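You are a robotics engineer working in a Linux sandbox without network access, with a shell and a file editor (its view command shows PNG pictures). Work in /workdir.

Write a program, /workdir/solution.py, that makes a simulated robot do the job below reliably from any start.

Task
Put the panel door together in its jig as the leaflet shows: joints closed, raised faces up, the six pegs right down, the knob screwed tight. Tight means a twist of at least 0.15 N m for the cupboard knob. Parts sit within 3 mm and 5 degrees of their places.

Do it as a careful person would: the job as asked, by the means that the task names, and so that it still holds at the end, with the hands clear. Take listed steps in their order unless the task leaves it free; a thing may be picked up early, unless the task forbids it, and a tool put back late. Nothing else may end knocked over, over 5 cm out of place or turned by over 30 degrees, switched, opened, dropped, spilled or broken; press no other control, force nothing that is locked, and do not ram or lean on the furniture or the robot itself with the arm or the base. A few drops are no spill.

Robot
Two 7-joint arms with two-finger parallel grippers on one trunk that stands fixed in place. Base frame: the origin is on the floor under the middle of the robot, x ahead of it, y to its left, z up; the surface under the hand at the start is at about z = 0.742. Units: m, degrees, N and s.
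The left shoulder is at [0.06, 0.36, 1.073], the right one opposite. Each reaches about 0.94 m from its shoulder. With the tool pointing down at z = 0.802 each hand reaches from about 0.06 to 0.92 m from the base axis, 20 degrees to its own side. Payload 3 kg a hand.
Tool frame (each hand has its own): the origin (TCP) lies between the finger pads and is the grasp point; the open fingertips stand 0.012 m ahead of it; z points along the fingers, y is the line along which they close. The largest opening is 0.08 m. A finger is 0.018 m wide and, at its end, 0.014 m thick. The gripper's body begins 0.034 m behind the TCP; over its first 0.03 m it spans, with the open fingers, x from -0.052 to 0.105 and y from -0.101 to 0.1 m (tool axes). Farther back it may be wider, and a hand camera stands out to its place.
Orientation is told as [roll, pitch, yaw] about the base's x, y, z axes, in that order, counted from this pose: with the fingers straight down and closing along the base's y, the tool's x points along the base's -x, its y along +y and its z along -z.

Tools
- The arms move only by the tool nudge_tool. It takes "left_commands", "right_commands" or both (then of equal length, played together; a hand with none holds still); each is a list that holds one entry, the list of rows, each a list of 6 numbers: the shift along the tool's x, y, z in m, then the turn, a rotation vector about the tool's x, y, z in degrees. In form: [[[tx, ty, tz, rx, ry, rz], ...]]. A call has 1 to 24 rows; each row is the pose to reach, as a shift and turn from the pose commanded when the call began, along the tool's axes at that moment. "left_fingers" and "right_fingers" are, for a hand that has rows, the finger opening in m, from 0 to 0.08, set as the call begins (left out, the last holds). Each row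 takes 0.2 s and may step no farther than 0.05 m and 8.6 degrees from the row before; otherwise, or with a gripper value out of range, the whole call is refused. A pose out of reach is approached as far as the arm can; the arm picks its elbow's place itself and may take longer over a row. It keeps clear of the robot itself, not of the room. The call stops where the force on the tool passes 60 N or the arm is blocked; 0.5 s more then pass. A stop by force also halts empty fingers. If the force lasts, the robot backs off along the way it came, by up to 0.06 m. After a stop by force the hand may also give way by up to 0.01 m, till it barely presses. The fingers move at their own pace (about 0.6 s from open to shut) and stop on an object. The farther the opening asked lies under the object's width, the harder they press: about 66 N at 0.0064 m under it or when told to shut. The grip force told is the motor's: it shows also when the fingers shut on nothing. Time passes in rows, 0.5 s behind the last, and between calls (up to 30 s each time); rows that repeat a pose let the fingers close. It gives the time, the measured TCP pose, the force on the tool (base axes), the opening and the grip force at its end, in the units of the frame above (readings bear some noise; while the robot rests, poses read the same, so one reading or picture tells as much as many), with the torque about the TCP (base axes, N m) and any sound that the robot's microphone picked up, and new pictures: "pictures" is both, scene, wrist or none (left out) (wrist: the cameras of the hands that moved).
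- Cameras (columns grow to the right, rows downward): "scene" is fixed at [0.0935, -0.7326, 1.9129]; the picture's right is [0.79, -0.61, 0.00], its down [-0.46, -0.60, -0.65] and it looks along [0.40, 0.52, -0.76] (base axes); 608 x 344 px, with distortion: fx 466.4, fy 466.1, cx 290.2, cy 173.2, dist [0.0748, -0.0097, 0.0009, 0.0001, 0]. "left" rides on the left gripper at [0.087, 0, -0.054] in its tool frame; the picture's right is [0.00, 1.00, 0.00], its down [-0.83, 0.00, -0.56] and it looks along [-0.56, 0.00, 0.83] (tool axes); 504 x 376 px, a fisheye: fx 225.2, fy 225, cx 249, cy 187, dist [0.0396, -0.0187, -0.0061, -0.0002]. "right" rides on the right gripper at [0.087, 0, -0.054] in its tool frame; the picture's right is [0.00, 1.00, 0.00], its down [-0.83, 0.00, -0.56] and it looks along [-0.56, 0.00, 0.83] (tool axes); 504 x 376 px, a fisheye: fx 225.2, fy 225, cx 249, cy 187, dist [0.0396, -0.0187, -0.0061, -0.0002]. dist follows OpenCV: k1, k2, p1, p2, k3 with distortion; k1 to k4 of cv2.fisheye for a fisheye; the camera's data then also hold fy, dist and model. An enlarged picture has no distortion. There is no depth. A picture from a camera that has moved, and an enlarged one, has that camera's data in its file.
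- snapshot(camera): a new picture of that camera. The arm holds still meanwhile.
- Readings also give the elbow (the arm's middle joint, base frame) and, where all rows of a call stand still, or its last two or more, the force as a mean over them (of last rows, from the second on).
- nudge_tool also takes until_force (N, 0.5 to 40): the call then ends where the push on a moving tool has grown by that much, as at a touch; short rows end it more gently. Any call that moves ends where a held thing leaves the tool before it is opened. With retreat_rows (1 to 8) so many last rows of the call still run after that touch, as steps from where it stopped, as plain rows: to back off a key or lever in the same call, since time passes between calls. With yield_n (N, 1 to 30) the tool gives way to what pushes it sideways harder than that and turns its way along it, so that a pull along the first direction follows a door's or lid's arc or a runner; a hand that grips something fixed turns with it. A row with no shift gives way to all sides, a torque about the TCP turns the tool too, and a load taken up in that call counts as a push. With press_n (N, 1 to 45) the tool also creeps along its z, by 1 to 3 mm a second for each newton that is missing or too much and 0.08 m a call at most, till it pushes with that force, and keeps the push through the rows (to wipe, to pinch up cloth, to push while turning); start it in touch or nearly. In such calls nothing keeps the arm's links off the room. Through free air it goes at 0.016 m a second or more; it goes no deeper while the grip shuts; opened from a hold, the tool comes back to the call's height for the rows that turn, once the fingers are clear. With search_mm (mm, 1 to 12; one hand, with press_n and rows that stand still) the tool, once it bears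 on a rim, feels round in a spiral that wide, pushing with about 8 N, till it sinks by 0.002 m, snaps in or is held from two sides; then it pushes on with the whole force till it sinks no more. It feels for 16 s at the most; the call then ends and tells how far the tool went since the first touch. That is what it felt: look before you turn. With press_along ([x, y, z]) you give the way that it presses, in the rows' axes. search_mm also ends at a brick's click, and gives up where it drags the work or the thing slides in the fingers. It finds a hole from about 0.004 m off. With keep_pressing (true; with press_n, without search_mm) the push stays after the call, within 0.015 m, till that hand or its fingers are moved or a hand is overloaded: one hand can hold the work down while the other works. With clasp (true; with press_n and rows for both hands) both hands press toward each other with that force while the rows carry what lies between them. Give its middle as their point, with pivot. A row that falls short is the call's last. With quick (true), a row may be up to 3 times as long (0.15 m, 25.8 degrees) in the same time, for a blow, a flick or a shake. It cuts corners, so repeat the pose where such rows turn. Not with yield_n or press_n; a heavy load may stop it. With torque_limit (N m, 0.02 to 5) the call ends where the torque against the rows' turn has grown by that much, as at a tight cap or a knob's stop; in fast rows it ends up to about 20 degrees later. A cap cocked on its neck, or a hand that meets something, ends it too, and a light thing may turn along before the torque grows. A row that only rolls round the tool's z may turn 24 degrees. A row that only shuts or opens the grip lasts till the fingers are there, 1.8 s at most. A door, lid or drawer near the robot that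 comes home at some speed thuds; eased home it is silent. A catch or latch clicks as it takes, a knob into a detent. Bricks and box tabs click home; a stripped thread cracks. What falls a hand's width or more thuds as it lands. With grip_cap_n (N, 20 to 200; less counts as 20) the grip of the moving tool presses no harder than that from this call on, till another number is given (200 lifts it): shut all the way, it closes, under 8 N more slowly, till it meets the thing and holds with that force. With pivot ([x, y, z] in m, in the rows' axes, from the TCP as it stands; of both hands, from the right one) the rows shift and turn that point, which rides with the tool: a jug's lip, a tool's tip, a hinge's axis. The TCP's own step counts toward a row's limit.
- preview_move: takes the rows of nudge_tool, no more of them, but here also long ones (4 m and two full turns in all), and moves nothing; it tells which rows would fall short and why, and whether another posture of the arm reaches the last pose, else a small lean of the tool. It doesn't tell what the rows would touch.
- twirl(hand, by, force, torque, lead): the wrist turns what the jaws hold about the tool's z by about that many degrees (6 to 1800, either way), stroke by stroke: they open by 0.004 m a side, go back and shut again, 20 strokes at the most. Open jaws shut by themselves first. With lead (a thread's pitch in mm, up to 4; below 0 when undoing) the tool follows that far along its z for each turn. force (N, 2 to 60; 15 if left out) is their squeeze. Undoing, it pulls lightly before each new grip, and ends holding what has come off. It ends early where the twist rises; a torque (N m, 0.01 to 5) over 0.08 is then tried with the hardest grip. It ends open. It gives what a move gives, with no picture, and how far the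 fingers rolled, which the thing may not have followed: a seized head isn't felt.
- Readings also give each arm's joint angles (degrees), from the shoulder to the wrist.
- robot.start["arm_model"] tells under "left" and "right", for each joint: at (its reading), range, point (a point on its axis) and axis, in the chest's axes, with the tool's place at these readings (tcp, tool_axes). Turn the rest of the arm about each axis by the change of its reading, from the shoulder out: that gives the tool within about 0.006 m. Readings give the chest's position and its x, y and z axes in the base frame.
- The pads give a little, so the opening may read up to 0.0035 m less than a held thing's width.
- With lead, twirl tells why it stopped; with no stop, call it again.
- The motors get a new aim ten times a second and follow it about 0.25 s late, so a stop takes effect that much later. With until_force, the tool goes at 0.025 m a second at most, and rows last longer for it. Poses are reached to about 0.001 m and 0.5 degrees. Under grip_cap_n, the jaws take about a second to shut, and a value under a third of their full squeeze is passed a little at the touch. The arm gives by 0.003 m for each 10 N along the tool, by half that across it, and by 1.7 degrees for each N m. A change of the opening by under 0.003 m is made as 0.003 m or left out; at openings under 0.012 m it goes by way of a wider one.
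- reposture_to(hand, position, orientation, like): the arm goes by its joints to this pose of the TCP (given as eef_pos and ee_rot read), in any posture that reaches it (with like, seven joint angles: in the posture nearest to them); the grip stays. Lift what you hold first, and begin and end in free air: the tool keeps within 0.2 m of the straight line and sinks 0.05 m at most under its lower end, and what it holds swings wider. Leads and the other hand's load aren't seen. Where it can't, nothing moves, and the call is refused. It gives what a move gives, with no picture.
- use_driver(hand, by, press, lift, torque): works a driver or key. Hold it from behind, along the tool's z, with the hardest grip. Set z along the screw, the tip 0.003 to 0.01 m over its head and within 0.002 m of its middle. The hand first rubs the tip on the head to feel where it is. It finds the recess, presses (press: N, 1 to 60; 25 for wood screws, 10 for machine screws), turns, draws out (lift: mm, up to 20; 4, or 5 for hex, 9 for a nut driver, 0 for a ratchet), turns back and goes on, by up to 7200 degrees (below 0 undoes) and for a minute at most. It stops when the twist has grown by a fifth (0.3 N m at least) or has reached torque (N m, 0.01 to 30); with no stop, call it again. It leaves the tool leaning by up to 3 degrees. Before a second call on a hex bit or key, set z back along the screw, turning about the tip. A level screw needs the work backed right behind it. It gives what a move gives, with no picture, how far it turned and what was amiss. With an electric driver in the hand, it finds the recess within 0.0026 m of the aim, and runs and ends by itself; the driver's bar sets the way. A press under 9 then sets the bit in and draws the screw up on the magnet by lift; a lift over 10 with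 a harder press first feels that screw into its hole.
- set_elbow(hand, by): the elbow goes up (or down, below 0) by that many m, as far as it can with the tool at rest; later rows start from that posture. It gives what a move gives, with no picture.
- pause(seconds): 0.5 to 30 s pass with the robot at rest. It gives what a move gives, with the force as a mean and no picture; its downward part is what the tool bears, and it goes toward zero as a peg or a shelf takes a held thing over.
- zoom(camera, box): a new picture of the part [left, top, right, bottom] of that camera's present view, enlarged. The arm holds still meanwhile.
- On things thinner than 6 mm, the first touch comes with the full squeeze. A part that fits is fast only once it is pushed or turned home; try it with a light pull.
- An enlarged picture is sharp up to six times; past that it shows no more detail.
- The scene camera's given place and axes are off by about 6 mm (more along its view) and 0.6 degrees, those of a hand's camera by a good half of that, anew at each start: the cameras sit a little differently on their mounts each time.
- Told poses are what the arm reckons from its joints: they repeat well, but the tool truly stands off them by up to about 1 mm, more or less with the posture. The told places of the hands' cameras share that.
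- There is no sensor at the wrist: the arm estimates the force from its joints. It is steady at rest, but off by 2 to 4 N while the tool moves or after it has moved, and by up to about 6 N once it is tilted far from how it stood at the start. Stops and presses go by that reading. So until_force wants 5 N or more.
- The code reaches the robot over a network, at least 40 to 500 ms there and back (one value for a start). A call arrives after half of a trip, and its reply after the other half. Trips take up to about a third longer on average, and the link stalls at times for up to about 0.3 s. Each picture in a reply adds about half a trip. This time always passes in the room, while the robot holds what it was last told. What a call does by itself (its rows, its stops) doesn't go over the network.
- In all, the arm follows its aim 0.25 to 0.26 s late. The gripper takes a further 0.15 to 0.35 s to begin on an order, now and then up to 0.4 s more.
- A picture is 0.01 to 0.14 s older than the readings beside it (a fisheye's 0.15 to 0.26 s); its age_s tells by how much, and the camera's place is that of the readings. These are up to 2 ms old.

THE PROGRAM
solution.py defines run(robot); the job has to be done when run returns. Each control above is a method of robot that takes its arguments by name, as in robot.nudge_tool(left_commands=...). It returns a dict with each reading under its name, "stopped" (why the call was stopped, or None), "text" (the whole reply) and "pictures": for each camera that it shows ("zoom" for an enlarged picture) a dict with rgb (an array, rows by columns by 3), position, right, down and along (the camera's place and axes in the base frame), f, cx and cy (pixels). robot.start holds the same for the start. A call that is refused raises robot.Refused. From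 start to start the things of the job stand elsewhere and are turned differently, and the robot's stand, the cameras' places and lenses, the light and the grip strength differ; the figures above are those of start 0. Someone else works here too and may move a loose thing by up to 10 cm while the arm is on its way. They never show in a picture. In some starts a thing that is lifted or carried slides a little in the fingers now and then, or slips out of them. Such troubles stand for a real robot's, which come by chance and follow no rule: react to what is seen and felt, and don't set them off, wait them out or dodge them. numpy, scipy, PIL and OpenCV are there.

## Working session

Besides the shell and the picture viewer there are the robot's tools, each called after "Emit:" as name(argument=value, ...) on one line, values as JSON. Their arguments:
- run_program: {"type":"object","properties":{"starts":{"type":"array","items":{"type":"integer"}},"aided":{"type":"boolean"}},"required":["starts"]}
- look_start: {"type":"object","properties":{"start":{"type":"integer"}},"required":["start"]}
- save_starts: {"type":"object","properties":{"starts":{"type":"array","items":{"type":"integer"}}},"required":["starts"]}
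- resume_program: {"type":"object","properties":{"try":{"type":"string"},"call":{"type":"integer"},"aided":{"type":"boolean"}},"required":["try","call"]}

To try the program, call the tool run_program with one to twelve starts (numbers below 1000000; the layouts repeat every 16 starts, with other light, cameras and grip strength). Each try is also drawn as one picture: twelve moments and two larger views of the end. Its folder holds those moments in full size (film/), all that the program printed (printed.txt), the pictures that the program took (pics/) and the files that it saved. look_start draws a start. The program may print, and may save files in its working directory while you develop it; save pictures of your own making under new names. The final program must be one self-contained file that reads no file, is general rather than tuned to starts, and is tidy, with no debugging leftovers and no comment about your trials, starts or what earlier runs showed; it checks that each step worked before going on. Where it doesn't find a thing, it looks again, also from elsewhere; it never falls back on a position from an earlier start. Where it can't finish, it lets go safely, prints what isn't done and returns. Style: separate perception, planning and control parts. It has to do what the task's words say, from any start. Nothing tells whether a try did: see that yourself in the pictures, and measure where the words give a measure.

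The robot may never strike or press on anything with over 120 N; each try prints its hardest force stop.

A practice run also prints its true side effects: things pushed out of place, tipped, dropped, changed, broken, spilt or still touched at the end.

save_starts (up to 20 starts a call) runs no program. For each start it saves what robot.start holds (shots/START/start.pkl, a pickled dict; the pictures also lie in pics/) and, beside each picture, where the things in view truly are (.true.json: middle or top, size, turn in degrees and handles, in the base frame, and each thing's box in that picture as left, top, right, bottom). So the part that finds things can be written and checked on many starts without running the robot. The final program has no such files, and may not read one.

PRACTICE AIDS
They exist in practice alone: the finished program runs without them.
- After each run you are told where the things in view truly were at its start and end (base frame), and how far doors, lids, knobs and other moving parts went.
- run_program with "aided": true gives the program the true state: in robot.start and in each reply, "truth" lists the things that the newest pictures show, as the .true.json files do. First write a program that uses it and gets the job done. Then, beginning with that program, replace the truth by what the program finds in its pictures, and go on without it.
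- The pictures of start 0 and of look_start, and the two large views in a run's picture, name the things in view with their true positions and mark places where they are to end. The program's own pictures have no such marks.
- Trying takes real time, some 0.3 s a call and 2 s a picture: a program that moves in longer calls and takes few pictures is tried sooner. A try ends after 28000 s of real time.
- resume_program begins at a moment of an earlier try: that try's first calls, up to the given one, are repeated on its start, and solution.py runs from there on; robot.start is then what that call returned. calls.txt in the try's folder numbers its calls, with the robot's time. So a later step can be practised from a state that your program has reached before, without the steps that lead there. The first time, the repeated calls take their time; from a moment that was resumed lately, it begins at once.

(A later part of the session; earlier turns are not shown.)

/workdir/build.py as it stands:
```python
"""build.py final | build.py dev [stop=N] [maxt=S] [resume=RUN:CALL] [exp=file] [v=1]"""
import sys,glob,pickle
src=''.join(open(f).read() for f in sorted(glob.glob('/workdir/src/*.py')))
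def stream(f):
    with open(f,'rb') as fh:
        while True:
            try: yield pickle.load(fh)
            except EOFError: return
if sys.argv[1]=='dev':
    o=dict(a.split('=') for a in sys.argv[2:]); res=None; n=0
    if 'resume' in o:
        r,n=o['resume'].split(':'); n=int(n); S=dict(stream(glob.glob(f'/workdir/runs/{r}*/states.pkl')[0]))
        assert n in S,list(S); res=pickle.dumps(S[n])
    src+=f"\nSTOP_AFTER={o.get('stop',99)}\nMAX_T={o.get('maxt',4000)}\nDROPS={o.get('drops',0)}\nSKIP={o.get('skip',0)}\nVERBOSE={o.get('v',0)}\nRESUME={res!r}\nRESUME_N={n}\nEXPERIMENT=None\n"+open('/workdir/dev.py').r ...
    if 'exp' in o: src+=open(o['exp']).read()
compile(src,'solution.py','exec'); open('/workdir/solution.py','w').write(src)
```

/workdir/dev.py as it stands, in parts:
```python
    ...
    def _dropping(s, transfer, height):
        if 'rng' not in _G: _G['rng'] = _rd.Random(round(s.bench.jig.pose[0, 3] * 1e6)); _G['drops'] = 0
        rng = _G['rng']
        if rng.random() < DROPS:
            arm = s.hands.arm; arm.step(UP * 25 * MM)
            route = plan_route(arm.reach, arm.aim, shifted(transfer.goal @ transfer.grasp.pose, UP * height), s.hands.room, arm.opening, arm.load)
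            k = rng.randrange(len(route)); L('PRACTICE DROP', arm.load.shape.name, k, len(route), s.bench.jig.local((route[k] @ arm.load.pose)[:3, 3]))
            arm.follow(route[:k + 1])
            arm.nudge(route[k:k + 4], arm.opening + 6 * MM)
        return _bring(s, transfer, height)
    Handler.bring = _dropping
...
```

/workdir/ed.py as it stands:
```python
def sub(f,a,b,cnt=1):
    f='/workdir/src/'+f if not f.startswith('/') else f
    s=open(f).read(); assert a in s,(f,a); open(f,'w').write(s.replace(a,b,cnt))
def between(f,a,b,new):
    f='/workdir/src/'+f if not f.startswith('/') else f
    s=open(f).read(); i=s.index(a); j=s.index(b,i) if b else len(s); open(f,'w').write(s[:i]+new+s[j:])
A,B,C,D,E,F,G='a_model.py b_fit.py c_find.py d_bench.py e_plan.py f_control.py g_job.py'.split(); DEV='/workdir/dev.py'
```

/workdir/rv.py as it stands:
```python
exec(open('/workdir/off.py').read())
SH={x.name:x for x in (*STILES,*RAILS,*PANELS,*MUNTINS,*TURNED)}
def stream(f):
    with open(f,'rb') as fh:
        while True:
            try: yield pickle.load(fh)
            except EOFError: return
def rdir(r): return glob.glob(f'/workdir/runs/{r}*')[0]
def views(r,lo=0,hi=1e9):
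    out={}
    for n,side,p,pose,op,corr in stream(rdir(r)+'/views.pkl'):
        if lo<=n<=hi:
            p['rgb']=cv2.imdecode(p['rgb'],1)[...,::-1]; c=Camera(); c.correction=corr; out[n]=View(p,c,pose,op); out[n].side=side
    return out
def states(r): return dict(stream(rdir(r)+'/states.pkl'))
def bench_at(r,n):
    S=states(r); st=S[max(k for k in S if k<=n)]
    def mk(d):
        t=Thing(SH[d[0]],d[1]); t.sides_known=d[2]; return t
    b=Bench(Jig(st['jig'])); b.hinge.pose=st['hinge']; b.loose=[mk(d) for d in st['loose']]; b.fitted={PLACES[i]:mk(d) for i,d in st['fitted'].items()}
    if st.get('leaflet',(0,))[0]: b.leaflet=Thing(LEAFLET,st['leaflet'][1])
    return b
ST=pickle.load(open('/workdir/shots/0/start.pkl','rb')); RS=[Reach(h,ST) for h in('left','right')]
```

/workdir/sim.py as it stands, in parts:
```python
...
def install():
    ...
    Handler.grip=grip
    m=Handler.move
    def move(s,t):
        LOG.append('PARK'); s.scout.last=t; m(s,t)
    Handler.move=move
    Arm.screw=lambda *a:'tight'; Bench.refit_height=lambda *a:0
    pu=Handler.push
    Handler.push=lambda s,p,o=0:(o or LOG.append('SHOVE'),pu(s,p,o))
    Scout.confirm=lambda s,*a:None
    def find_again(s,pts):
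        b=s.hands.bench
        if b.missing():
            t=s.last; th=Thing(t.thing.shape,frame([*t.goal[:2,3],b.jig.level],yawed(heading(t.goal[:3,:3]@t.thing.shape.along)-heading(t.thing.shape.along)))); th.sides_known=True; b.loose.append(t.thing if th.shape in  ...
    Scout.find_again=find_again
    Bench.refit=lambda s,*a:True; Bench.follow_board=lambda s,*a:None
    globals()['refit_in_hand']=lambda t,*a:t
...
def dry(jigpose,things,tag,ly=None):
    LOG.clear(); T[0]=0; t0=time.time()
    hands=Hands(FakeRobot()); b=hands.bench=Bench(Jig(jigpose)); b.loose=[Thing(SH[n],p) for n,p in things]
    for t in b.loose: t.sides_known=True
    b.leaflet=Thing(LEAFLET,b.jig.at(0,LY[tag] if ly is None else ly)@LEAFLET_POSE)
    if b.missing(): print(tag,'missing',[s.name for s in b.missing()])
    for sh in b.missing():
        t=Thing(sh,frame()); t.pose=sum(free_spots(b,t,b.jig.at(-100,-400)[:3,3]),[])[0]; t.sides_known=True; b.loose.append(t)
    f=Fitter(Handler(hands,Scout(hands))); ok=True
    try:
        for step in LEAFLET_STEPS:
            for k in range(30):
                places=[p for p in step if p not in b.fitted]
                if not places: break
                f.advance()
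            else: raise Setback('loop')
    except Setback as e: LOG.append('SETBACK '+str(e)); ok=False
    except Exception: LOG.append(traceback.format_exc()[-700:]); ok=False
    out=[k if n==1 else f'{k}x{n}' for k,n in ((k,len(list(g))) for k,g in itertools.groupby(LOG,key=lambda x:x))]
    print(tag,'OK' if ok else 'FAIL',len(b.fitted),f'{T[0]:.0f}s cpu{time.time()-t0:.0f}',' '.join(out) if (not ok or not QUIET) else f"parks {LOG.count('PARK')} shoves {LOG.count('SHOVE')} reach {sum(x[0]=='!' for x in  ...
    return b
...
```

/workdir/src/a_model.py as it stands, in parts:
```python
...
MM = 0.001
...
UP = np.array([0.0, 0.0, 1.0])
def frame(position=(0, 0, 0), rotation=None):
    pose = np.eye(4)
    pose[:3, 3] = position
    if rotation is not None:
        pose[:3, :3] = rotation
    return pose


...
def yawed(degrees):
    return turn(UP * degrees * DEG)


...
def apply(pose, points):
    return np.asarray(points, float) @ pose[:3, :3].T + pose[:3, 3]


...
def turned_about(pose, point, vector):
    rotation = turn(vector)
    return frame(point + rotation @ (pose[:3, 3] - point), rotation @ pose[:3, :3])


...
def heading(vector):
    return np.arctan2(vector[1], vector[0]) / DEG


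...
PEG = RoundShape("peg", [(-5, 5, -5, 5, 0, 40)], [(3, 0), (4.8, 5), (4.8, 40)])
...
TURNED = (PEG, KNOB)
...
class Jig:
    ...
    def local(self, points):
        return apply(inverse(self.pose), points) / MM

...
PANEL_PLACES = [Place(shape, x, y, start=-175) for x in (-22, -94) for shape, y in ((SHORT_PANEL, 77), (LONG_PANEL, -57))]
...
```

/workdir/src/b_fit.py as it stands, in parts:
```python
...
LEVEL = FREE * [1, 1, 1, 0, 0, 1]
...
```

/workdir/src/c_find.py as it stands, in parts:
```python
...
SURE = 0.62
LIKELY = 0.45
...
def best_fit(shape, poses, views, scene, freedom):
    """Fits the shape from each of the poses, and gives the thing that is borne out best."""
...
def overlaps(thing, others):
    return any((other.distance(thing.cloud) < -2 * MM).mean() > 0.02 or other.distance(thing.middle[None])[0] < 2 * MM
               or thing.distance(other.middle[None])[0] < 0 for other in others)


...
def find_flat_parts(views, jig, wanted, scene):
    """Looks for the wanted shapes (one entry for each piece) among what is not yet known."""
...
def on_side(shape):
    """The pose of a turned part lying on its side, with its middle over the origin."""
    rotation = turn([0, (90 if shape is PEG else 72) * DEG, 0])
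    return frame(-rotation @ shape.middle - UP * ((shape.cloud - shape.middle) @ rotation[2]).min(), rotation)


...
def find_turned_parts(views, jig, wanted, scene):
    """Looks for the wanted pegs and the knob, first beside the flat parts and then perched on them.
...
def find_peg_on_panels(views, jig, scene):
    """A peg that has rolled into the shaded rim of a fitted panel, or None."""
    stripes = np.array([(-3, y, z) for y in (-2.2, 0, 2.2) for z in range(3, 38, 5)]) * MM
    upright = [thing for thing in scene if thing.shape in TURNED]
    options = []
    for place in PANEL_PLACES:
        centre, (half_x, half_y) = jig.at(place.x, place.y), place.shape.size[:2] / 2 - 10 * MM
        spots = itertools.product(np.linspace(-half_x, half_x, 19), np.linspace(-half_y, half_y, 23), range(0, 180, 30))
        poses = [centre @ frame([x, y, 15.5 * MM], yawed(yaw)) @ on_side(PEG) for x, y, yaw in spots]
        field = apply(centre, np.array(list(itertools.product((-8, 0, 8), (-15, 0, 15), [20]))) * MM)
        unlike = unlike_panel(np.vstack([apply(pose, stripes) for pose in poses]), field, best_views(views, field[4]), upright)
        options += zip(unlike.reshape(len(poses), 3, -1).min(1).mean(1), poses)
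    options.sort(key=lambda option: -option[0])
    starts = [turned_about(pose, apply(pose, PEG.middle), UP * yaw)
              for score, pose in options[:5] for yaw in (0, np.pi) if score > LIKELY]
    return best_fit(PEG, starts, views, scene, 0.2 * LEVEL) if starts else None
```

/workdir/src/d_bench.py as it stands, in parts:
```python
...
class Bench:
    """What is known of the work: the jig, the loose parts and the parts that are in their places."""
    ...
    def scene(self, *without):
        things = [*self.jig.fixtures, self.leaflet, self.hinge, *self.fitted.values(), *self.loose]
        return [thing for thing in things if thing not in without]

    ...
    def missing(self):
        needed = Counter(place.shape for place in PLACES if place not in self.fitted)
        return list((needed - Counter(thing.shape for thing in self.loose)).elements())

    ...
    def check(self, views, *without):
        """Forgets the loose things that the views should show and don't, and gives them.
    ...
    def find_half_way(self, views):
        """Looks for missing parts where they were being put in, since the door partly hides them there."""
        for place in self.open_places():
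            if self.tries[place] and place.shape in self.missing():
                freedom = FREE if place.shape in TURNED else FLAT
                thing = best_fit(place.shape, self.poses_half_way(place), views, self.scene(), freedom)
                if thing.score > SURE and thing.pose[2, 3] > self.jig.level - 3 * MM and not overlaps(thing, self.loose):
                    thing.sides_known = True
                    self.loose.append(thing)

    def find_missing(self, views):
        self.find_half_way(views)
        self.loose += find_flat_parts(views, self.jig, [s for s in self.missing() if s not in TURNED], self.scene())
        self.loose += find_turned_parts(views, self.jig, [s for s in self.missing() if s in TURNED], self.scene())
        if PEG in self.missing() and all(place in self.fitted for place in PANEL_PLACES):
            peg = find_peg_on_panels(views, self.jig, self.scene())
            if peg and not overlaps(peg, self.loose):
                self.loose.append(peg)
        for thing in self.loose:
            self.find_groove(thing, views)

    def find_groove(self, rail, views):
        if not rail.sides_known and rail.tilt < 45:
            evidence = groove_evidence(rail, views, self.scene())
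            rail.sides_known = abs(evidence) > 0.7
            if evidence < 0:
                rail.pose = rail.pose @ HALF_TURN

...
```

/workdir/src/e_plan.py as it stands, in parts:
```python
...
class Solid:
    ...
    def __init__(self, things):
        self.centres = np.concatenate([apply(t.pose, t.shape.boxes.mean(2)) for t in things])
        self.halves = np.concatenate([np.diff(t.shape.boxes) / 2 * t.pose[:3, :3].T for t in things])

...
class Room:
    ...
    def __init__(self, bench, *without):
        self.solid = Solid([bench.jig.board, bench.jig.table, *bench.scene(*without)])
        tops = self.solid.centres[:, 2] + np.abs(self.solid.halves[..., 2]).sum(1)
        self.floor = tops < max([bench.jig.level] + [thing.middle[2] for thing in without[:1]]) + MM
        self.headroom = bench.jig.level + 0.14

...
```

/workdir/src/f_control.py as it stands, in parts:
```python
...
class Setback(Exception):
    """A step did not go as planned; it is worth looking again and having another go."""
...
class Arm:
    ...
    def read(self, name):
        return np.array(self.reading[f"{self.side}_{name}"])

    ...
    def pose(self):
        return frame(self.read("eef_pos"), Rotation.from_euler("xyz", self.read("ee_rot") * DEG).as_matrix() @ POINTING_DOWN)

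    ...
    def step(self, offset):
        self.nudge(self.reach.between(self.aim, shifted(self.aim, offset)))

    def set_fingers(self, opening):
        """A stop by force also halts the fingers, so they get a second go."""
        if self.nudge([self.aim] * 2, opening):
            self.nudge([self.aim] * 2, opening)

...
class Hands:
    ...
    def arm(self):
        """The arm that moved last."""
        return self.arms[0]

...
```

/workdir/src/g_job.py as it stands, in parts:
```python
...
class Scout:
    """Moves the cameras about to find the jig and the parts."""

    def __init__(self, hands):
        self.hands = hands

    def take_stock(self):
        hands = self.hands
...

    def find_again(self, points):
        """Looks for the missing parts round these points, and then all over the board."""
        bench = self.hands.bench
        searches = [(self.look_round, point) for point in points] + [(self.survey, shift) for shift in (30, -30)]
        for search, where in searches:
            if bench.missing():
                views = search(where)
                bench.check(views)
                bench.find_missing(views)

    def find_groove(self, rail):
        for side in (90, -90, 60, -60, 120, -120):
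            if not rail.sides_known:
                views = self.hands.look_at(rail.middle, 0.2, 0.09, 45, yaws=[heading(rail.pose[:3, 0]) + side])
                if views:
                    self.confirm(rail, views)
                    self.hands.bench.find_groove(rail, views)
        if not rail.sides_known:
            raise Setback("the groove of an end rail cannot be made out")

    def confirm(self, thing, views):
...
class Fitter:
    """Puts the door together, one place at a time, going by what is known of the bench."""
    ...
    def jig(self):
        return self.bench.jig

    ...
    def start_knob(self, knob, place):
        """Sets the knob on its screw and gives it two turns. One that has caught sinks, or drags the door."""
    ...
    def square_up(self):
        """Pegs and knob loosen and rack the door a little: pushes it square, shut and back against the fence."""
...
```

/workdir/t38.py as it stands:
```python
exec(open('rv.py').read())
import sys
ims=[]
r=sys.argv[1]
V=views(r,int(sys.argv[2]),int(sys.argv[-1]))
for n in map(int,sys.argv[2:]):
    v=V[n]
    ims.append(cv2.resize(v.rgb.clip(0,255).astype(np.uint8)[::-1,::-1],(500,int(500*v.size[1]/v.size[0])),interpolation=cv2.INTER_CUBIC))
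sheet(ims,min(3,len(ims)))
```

View /workdir/pics/m1.png

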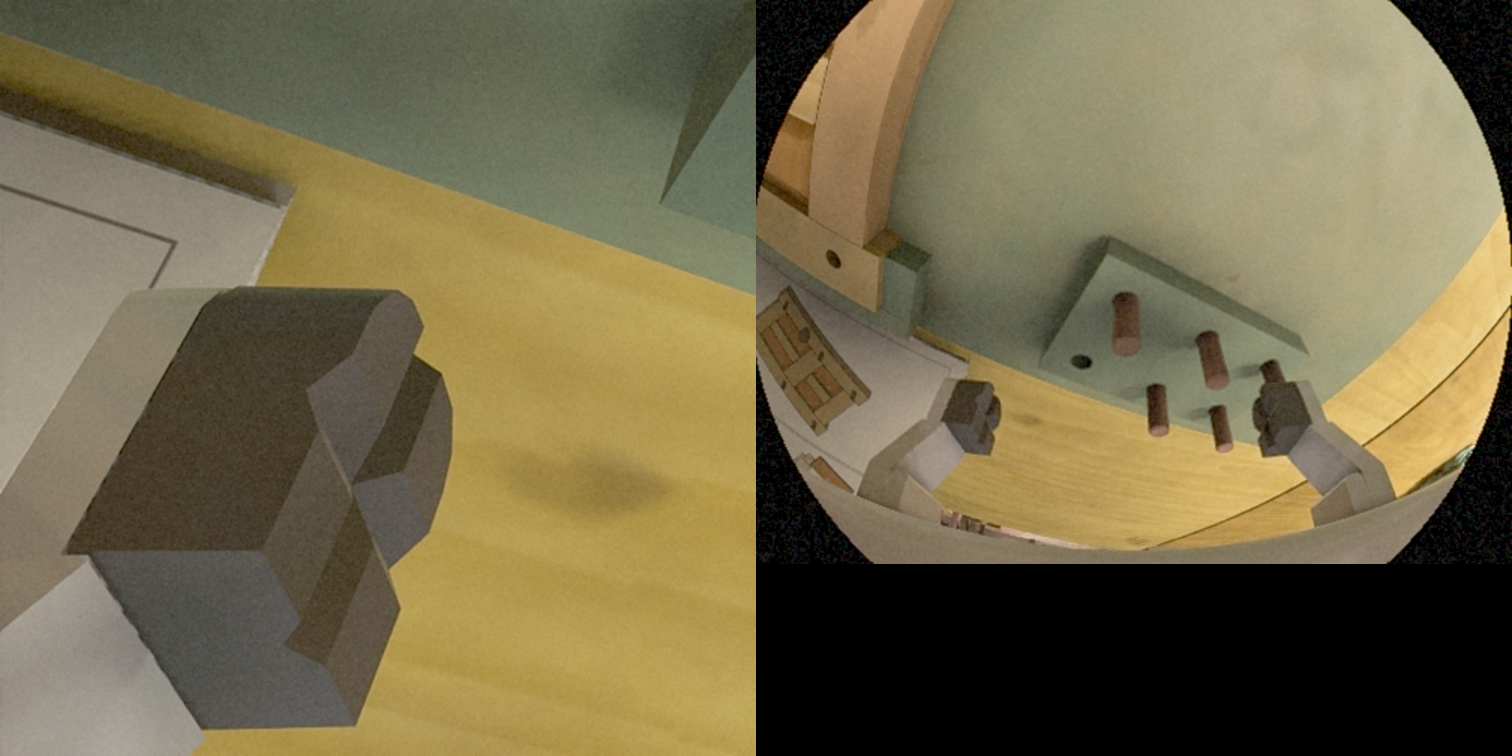

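```bash
cd /workdir && python t38.py 021_start89 499 503 507 510 563 2>&1 | tail -1; sed -n '/^def brown_map/,/^def find_turned_parts/p' src/c_find.py; cat > t39.py <<'E'
exec(open('rv.py').read())
r='021_start89'
for lo,hi in ((497,510),(552,563),(565,577),(578,591),(608,621),(622,634),(635,647)):
    V=list(views(r,lo,hi).values()); b=bench_at(r,lo); b.loose=[]; scene=b.scene(); t0=time.time()
    t=find_peg_on_panels(V,b.jig,scene)
    true=np.array([0.605,-0.077,0.777])
    p=best_fit(PEG,[frame(true-UP*5*MM,yawed(y))@on_side(PEG) for y in (89,-91,0)],V,scene,LEVEL)
    print(lo,t and (b.jig.local(t.middle),t.score),b.jig.local(true),b.jig.local(p.middle),round(p.score,2),heading(p.pose[:3,2]))
E
python t39.py
```

```text
KeyError: 499
def brown_map(view, level, known):
    """Per pixel: how much it looks like the dark turned parts, and whether that can be told there."""
    redness, brightness = against_board(view)
    window = 1 + 2 * int(30 * MM * view.focal[0] / (view.eye[2] - level))
    red_around, bright_around = (cv2.medianBlur(np.clip(80 * image, 1, 255).astype(np.uint8), window) / 80
                                 for image in (redness, brightness))
    dark = np.where(red_around > 1.15, ramp(brightness / bright_around, 0.85, 0.65), ramp(brightness, 1.4, 1.1))
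    brown = (ramp(redness, 1.12, 1.26) * dark).astype(np.float32)
    telling = np.ones(brown.shape, np.float32)
    for thing in known:
        pixels = view.project(thing.cloud)
        pixels = pixels[view.contains(pixels, -60)]
        if len(pixels):
            cv2.fillConvexPoly(telling, cv2.convexHull(np.rint(pixels).astype(np.int32)), 0)
    telling = cv2.erode(telling, np.ones((3, 3)))
    return np.dstack([brown * telling, telling])


def brownness(points, maps):
    """For a two-dimensional array of points, how brown the views show them on average."""
    total = np.zeros((*points.shape[:2], 2))
    for view, image in maps.items():
        sight = view.eye - points
        weight = view.shows(points.reshape(-1, 3)).reshape(points.shape[:2]) * ramp(unit(sight)[..., 2], 0.4, 0.8)
        total += sampled(image, view.project(points)) * weight[..., None]
    return (total[..., 0] / (total[..., 1] + 0.2)).astype(np.float32)


def on_side(shape):
    """The pose of a turned part lying on its side, with its middle over the origin."""
    rotation = turn([0, (90 if shape is PEG else 72) * DEG, 0])
    return frame(-rotation @ shape.middle - UP * ((shape.cloud - shape.middle) @ rotation[2]).min(), rotation)


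def colour_match(thing, maps):
    """How much browner the inside of the thing shows than the air beside it."""
    local = thing.shape.cloud - thing.shape.middle
    beside = local + unit(local * [1, 1, 0]) * 9 * MM
    inside, outside = brownness(apply(thing.pose, np.array([0.7 * local, beside]) + thing.shape.middle), maps).mean(1)
    return inside - 0.5 * outside


def brown_spots(maps, jig, heights):
    """Small brown places, at these heights over the board, on which the views agree."""
    given = []
    for height in heights:
        points = apply(jig.pose, level_grid((-0.31, -0.6), (0.23, 0.6), height * MM, 3 * MM))
        brown = brownness(points, maps)
        sharp, soft, wide = (cv2.GaussianBlur(brown, (0, 0), spread) for spread in (0.7, 3, 9))
        score = (sharp + 0.3 * soft - 0.8 * wide) * jig.open_ground(points).astype(np.float32)
        for cell in peaks(score, 0.5 if height > 10 else 0.4, 25):
            if all(np.hypot(*(points[cell] - other)[:2]) > 7 * MM for other in given):
                given.append(points[cell])
                yield points[cell]


def surface_under(point, jig, scene):
    """The height of the highest face on which something can lie at this point."""
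    column = np.array([*point[:2], jig.level]) + UP * np.arange(-12, 41)[:, None] * MM
    solid = np.any([thing.distance(column) < 0.5 * MM for thing in [jig.board, *scene] if thing.shape not in TURNED], 0)
    return column[solid, 2].max(initial=column[0, 2])


def turned_fits(shape, spot, surface, jig, maps, views, scene, freedom):
    """The peg or knob as it may stand or lie at this spot, scored by its outline and its colour."""
    near = {view: maps[view] for view in best_views(maps, spot, 4)}
    foot = frame([*spot[:2], jig.ground(spot)]) if shape is PEG else surface
    upright = [shifted(foot, np.array([x, y, 0]) * MM) for x in (-5, 0, 5) for y in (-5, 0, 5)]
    lying = [surface @ frame(rotation=yawed(yaw)) @ frame([slide * MM, 0, 0]) @ on_side(shape)
             for yaw in range(0, 360, 20) for slide in range(-18, 19, 6)]
    for poses, count in ((upright, 1), (lying, 4)):
        matches = [colour_match(Thing(shape, pose), near) for pose in poses]
        if max(matches) > 0.35:
            thing = best_fit(shape, [poses[index] for index in np.argsort(matches)[-count:]], views, scene, freedom)
            thing.score = np.sqrt(thing.score * max(colour_match(thing, near), 0))
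            parts = [other for other in scene if other not in jig.fixtures]
            if surface_under(thing.middle, jig, parts) - 6 * MM < thing.cloud[:, 2].min() < surface[2, 3] + 11 * MM:
                yield thing


def find_turned_parts(views, jig, wanted, scene):
497 (array([-84.73, -54.02,  23.86]), 0.816161184942026) [-84.74 -55.45  23.35] [-84.73 -54.02  23.86] 0.82 2.1399082311641267
552 (array([-84.96, -54.46,  24.45]), 0.776214609444315) [-84.74 -55.45  23.35] [-84.96 -54.47  24.46] 0.78 3.0889938782053297
565 (array([-85.65, -53.55,  22.19]), 0.6689796541124104) [-84.74 -55.45  23.35] [-85.61 -53.58  22.21] 0.65 2.9168556729826607
578 (array([-84.24, -56.3 ,  22.08]), 0.638243383194236) [-84.74 -55.45  23.35] [-84.24 -56.3   22.09] 0.64 -0.8028732133934332
608 (array([-85.99, -53.46,  22.99]), 0.6385129757661125) [-84.74 -55.45  23.35] [-85.59 -53.38  22.81] 0.68 2.8132133751916406
622 (array([-85.49, -52.67,  22.07]), 0.6090466135278828) [-84.74 -55.45  23.35] [-85.49 -53.99  24.2 ] 0.75 2.2639663999667707
635 (array([-85.61, -53.74,  23.51]), 0.7559306726089987) [-84.74 -55.45  23.35] [-85.43 -54.02  24.01] 0.76 2.4873524867660626
```

View /workdir/pics/m1.png

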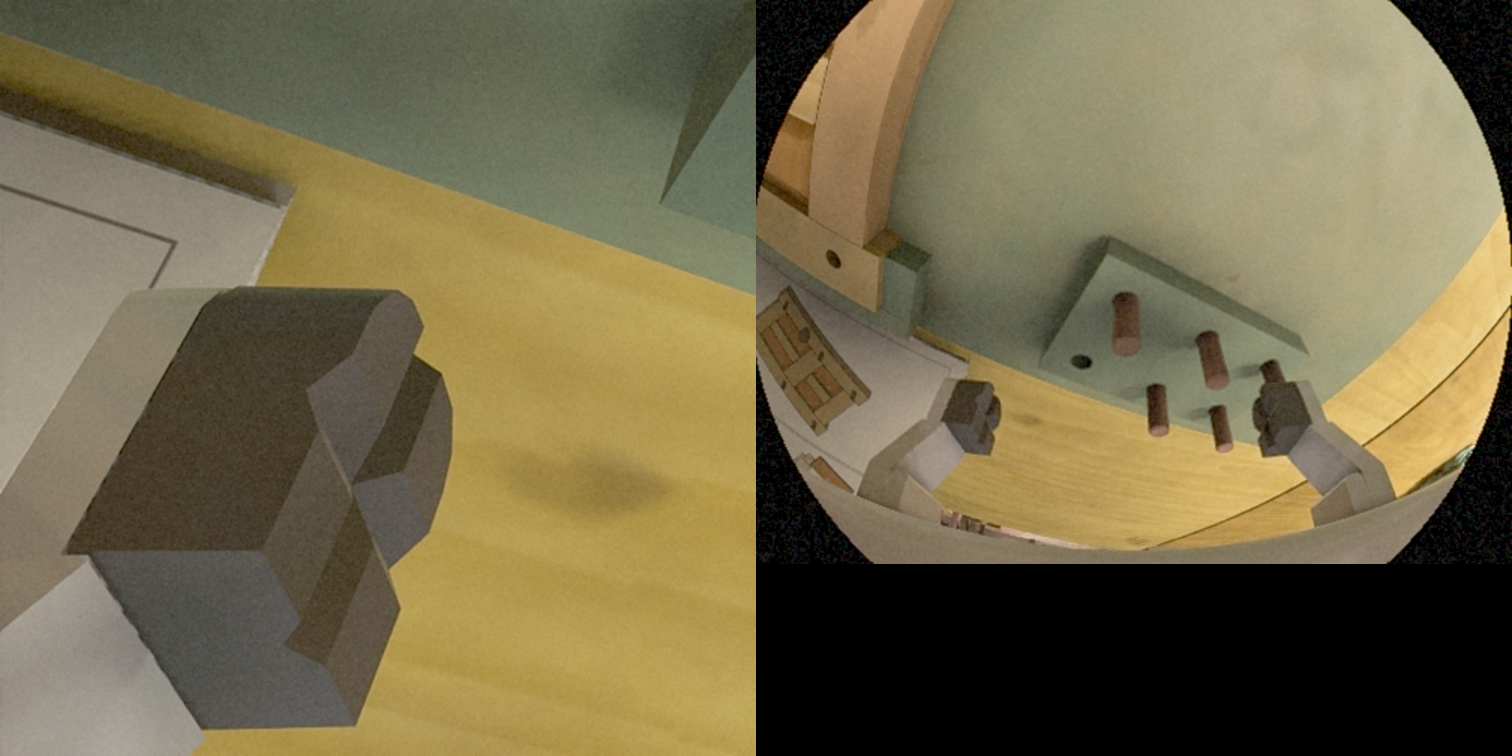

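```bash
cd /workdir && python - <<'E'
exec(open('ed.py').read())
between(C,"    options.sort(key=lambda option: -option[0])\n    starts = [turned_about",None,'''    options.sort(key=lambda option: -option[0])
    if options[0][0] < LIKELY:
        return None
    starts = [turned_about(pose, apply(pose, PEG.middle), UP * yaw) for _, pose in options[:5] for yaw in (0, np.pi)]
    peg = best_fit(PEG, starts, views, scene, 0.2 * LEVEL)
    peg.score += options[0][0] - LIKELY
    return peg


''')
sub(C,'"""A peg that has rolled into the shaded rim of a fitted panel, or None."""','"""A peg that lies on one of the door\'s panels or in its shaded rim; or None."""')
between(D,"    def find_missing(self, views):","    def find_groove(",'''    def find_missing(self, views):
        """Adds the missing parts that the views show to the loose ones, and gives them."""
        count = len(self.loose)
        self.find_half_way(views)
        self.loose += find_flat_parts(views, self.jig, [s for s in self.missing() if s not in TURNED], self.scene())
        if PEG in self.missing() and all(place in self.fitted for place in PANEL_PLACES):
            self.admit(find_peg_on_panels(views, self.jig, self.scene()))
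        self.loose += find_turned_parts(views, self.jig, [s for s in self.missing() if s in TURNED], self.scene())
        for thing in self.loose:
            self.find_groove(thing, views)
        return self.loose[count:]

    def admit(self, thing):
        if thing and thing.shape in self.missing() and not overlaps(thing, self.loose):
            self.loose.append(thing)

''')
sub(D,'''self.jig.level - 3 * MM and not overlaps(thing, self.loose):
                    thing.sides_known = True
                    self.loose.append(thing)''','''self.jig.level - 3 * MM:
                    thing.sides_known = True
                    self.admit(thing)''')
between(G,"    def find_again(self, points):","    def find_groove(",'''    def find_again(self, points):
        """Looks for the missing parts round these points, and then all over the board.

        Doubtful finds count only if nothing better turns up, and less so where one was believed before.
        """
        bench, doubtful = self.hands.bench, []
        searches = [(self.look_round, point) for point in points] + [(self.survey, shift) for shift in (30, -30)]
        for search, where in searches:
            if bench.missing():
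                views = search(where)
                bench.check(views)
                doubtful += [thing for thing in bench.find_missing(views) if thing.score < SURE]
                bench.loose = [thing for thing in bench.loose if thing not in doubtful]
        for thing in doubtful:
            thing.score -= 0.1 * sum(np.linalg.norm(thing.middle - spot) < 25 * MM for spot in self.believed)
        for thing in sorted(doubtful, key=lambda thing: -thing.score):
            bench.admit(thing)
        self.believed += [thing.middle for thing in doubtful if thing in bench.loose]

''')
sub(G,'''    def __init__(self, hands):
        self.hands = hands
''','''    def __init__(self, hands):
        self.hands = hands
        self.believed = []
''')
E
grep -n "def overlaps" -A8 src/c_find.py; grep -h "found" runs/02[01]*/log.txt | awk -F'[][ ]' '$2>100' | sed -E 's/.*found ([a-z ]+)@.* s([0-9.]+).*/\1 \2/' | awk '$NF<0.66' | sort | tr '\n' ';'; awk -F'[][ ]' '$2>=530 && $2<=590' runs/021_start84/log.txt | grep -v joints| cut -c1-170
```

```text
139:def overlaps(thing, others):
140-    return any((other.distance(thing.cloud) < -2 * MM).mean() > 0.02 or other.distance(thing.middle[None])[0] < 2 * MM
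141-               or thing.distance(other.middle[None])[0] < 0 for other in others)
142-
143-
144-def find_plain_parts(views, level, shapes):
145-    """All flat-lying parts of these shapes, where the board's level is known only roughly."""
146-    hints = distinct(hint for view in views if view.fisheye for hint in outline_hints(view, level + 15 * MM, shapes))
147-    found = []
knob 0.55;lock rail 0.64;peg 0.48;peg 0.48;peg 0.49;peg 0.50;peg 0.53;peg 0.53;peg 0.53;peg 0.54;peg 0.54;peg 0.56;peg 0.58;peg 0.58;peg 0.59;peg 0.59;peg 0.59;peg 0.62;peg 0.64;peg 0.64;peg 0.65;[532 839s]    feel True left [ -0.2  -0.8 -19.2] F [ 0.8 -0.8  1. ]
[533 841s]     nudge_tool left  {'press_n': 20} F [-3.3 -0.4 19.3] stops so far: 1, the hardest at 389 N
[533 841s]    went [ 0.6 -1.2 -0.8] [-0.  -0.5 -0. ]
[534 843s]     nudge_tool left  {'press_n': 42} F [-10.   -2.4  41.8] stops so far: 1, the hardest at 389 N
[534 843s]    went [ 1.5 -1.2 -0.2] [-0.1 -0.4 -0.1]
[535 843s] PARK peg@[-131.3  126.3   11.2] yaw 0.1 tilt 0 s0.52
[535 843s] MOVE peg@[-131.3  126.3   11.2] yaw 0.1 tilt 0 s0.52
[535 843s]    plan ('left', [0.0, 0.0, 34.0], 'lean', 0, 'open', 24, 'goal', [-31.0, 261.0, 2.0])
[538 846s]    refit peg@[-132.4  127.1   11.2] yaw 0.1 tilt 0 s0.73 moved [-1.1  0.8  0. ] [0. 0. 0.]
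[540 849s]    feel False left [-0.1 -0.6 -0.3] F [-1.4 -0.5  0.3]
[545 853s]    in hand peg [0. 0. 0.] [0. 0. 0.] 0.0 width 9.1
[547 856s]    feel True left [  0.1  -0.  -14.4] F [ 1.6 -1.   0.7]
[548 873s]     nudge_tool left  {'press_n': 8, 'search_mm': 4} F [-0.4  0.5  9.2] the left tool went since the first touch: [0.0057, -0.0021, -0.0043] | stops so far: 1, 
[548 873s]    went [ 5.9 -1.7 -4.5] [0.1 0.  0.7]
[550 876s] SETBACK a peg does not go right down
[551 877s] FIND AGAIN []
[551 877s] START_PEG peg@[-31. 261.   2.] yaw 0.0 tilt 0 s0.73 ->(-132,130)
[551 877s]    plan ('left', [0.0, 0.0, 34.0], 'lean', 0, 'open', 24, 'goal', [-131.3, 126.3, 8.0])
[554 879s]    refit peg@[-25.  258.4   2. ] yaw 0.0 tilt 0 s0.51 moved [ 6.  -2.6  0. ] [0. 0. 0.]
[556 882s]    feel False left [0.9 0.2 1. ] F [ 0.3 -1.1 -0.8]
[558 885s] SETBACK the fingers did not close on the peg
[559 886s] FIND AGAIN ['peg']
[571 896s]    found peg@[-38.3 269.   20.8] yaw 1.9 tilt 90 s0.77 
[571 896s] START_PEG peg@[-38.3 269.   20.8] yaw 1.9 tilt 90 s0.77 ->(-132,130)
[571 896s]    plan ('left', [-11.0, 0.0, 41.0], 'lean', -55, 'open', 24, 'goal', [-131.3, 126.3, 8.0])
[575 907s]    refit peg@[-39.3 268.9  20.8] yaw 1.6 tilt 90 s0.84 moved [-1.1 -0.1  0. ] [-0.  -0.  -0.4]
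[577 910s]    feel True left [-0.2 -0.  -2.7] F [-1.3  1.7 -3.4]
[583 922s]    in hand peg [-6.2 -0.3  4. ] [0.7 0.  0.9] 0.95 width 8.4
[583 922s]    refit knob stile@[-135.2   -2.9    0. ] yaw 0.1 tilt 0 s0.93 moved [-2.1  0.7  0. ] [0. 0. 0.]
[585 925s]    feel False left [-0.2 -0.  -0.1] F [ 0.1  0.8 -2. ]
[587 927s] PRESS_PEG peg@[-133.5  127.1    8. ] yaw 0.1 tilt 0 s0.84 ->(-132,130)
[590 934s]    feel True left [-0.8 -0.3 -7.7] F [-0.2 -1.3  0.3]
```

```bash
cd /workdir && python - <<'E'
s=open('sim.py').read()
s=s.replace("    Scout.confirm=lambda","    sk=Fitter.start_knob\n    def start_knob(s,k,p):\n        ab=Arm.above; Arm.above=lambda *a:0.005\n        try: sk(s,k,p)\n        finally: Arm.above=ab\n    Fitter.start_knob=start_knob; Bench.follow_door=lambda *a:True\n    Scout.confirm=lambda")
s=s.replace("            else: raise Setback('loop')\n","            else: raise Setback('loop')\n        f.square_up()\n")
open('sim.py','w').write(s)
E
(python sim.py 0 2 3 4 6 8 > o1.txt 2>&1 & python sim.py 9 10 12 13 14 15 > o2.txt 2>&1; wait); cat o1.txt o2.txt | cut -c1-330
```

```text
0 OK 17 494s cpu19 lockrai:l endrail:l PARK longmun:l PARK shortpa:l endrail:l shortpa:l longpan:r longmun:r shortmu:r shortpa:r longpan:r knobsti:r peg:l10 peg:lx5 knob:r
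2 OK 17 510s cpu18 PARK shortmu:l endrail:l lockrai:l PARK shortpa:l PARK knob:l endrail:l longpan:r shortpa:l10 longmun:l shortmu:l longpan:r20 shortpa:l knobsti:l peg:l10 peg:lx5 knob:l
3 OK 17 545s cpu16 endrail:l lockrai:l PARK shortmu:r PARK knob:r endrail:l10 longpan:r shortpa:r10 longmun:r shortmu:r10 shortpa:r10 longpan:r-20 knobsti:r peg:l-40 peg:l20x2 peg:lx3 knob:r
4 OK 17 493s cpu18 PARK peg:l endrail:l lockrai:l PARK shortmu:l endrail:l longpan:r shortpa:r shortmu:l longmun:r shortpa:r longpan:r knobsti:l peg:lx6 knob:l
6 OK 17 504s cpu17 endrail:l lockrai:l PARK shortmu:l endrail:l shortpa:r longpan:r shortmu:l longmun:r shortpa:r longpan:r knobsti:l-40 peg:lx5 peg:l40* knob:l
8 OK 17 510s cpu18 PARK knobsti:l endrail:l PARK shortmu:l lockrai:l endrail:l shortpa:r longpan:r shortmu:l longmun:r shortpa:r longpan:r knobsti:r peg:l10 peg:lx5 knob:r
9 OK 17 487s cpu18 endrail:l PARK knobsti:l lockrai:l endrail:l shortpa:r longpan:r shortmu:r longmun:r shortpa:r longpan:r knobsti:r-40 peg:l20 peg:lx5 knob:r
10 OK 17 499s cpu17 endrail:l lockrai:l PARK shortmu:r endrail:l longpan:r shortpa:r shortmu:r longmun:r shortpa:r longpan:r knobsti:r peg:l20 peg:lx5 knob:r
12 OK 17 552s cpu20 PARK shortmu:l lockrai:l PARK peg:l endrail:l PARK shortpa:r PARK longmun:r endrail:l longpan:r shortpa:r longmun:r shortmu:l shortpa:r longpan:r knobsti:r peg:l20 peg:lx5 knob:r
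13 OK 17 513s cpu17 endrail:l PARK endrail:lx2 PARK shortmu:l lockrai:l shortpa:r longpan:r shortmu:l longmun:r shortpa:r longpan:r knobsti:r peg:l20 peg:lx5 knob:r
14 missing ['long muntin']
14 OK 17 459s cpu18 endrail:l lockrai:l PARK shortpa:l endrail:l longpan:r shortpa:l shortmu:r longmun:r shortpa:r longpan:r knobsti:l peg:lx6 knob:l
15 OK 17 543s cpu33 PARK endrail:lx2 lockrai:l PARK shortpa:r endrail:l shortpa:r longpan:r longmun:r shortmu:r shortpa:r longpan:r-40 knobsti:r peg:l20 peg:lx4 PARK peg:l peg:l-70 knob:r
```

```bash
cd /workdir && python - <<'E'
exec(open('ed.py').read())
sub(DEV,"arm.opening + 6 * MM)\n        return _bring","arm.opening + 6 * MM); arm.step(UP * 30 * MM); arm.set_fingers(0.0)\n        return _bring")
E
python build.py dev drops=0.08
```

```text
(no output)
```

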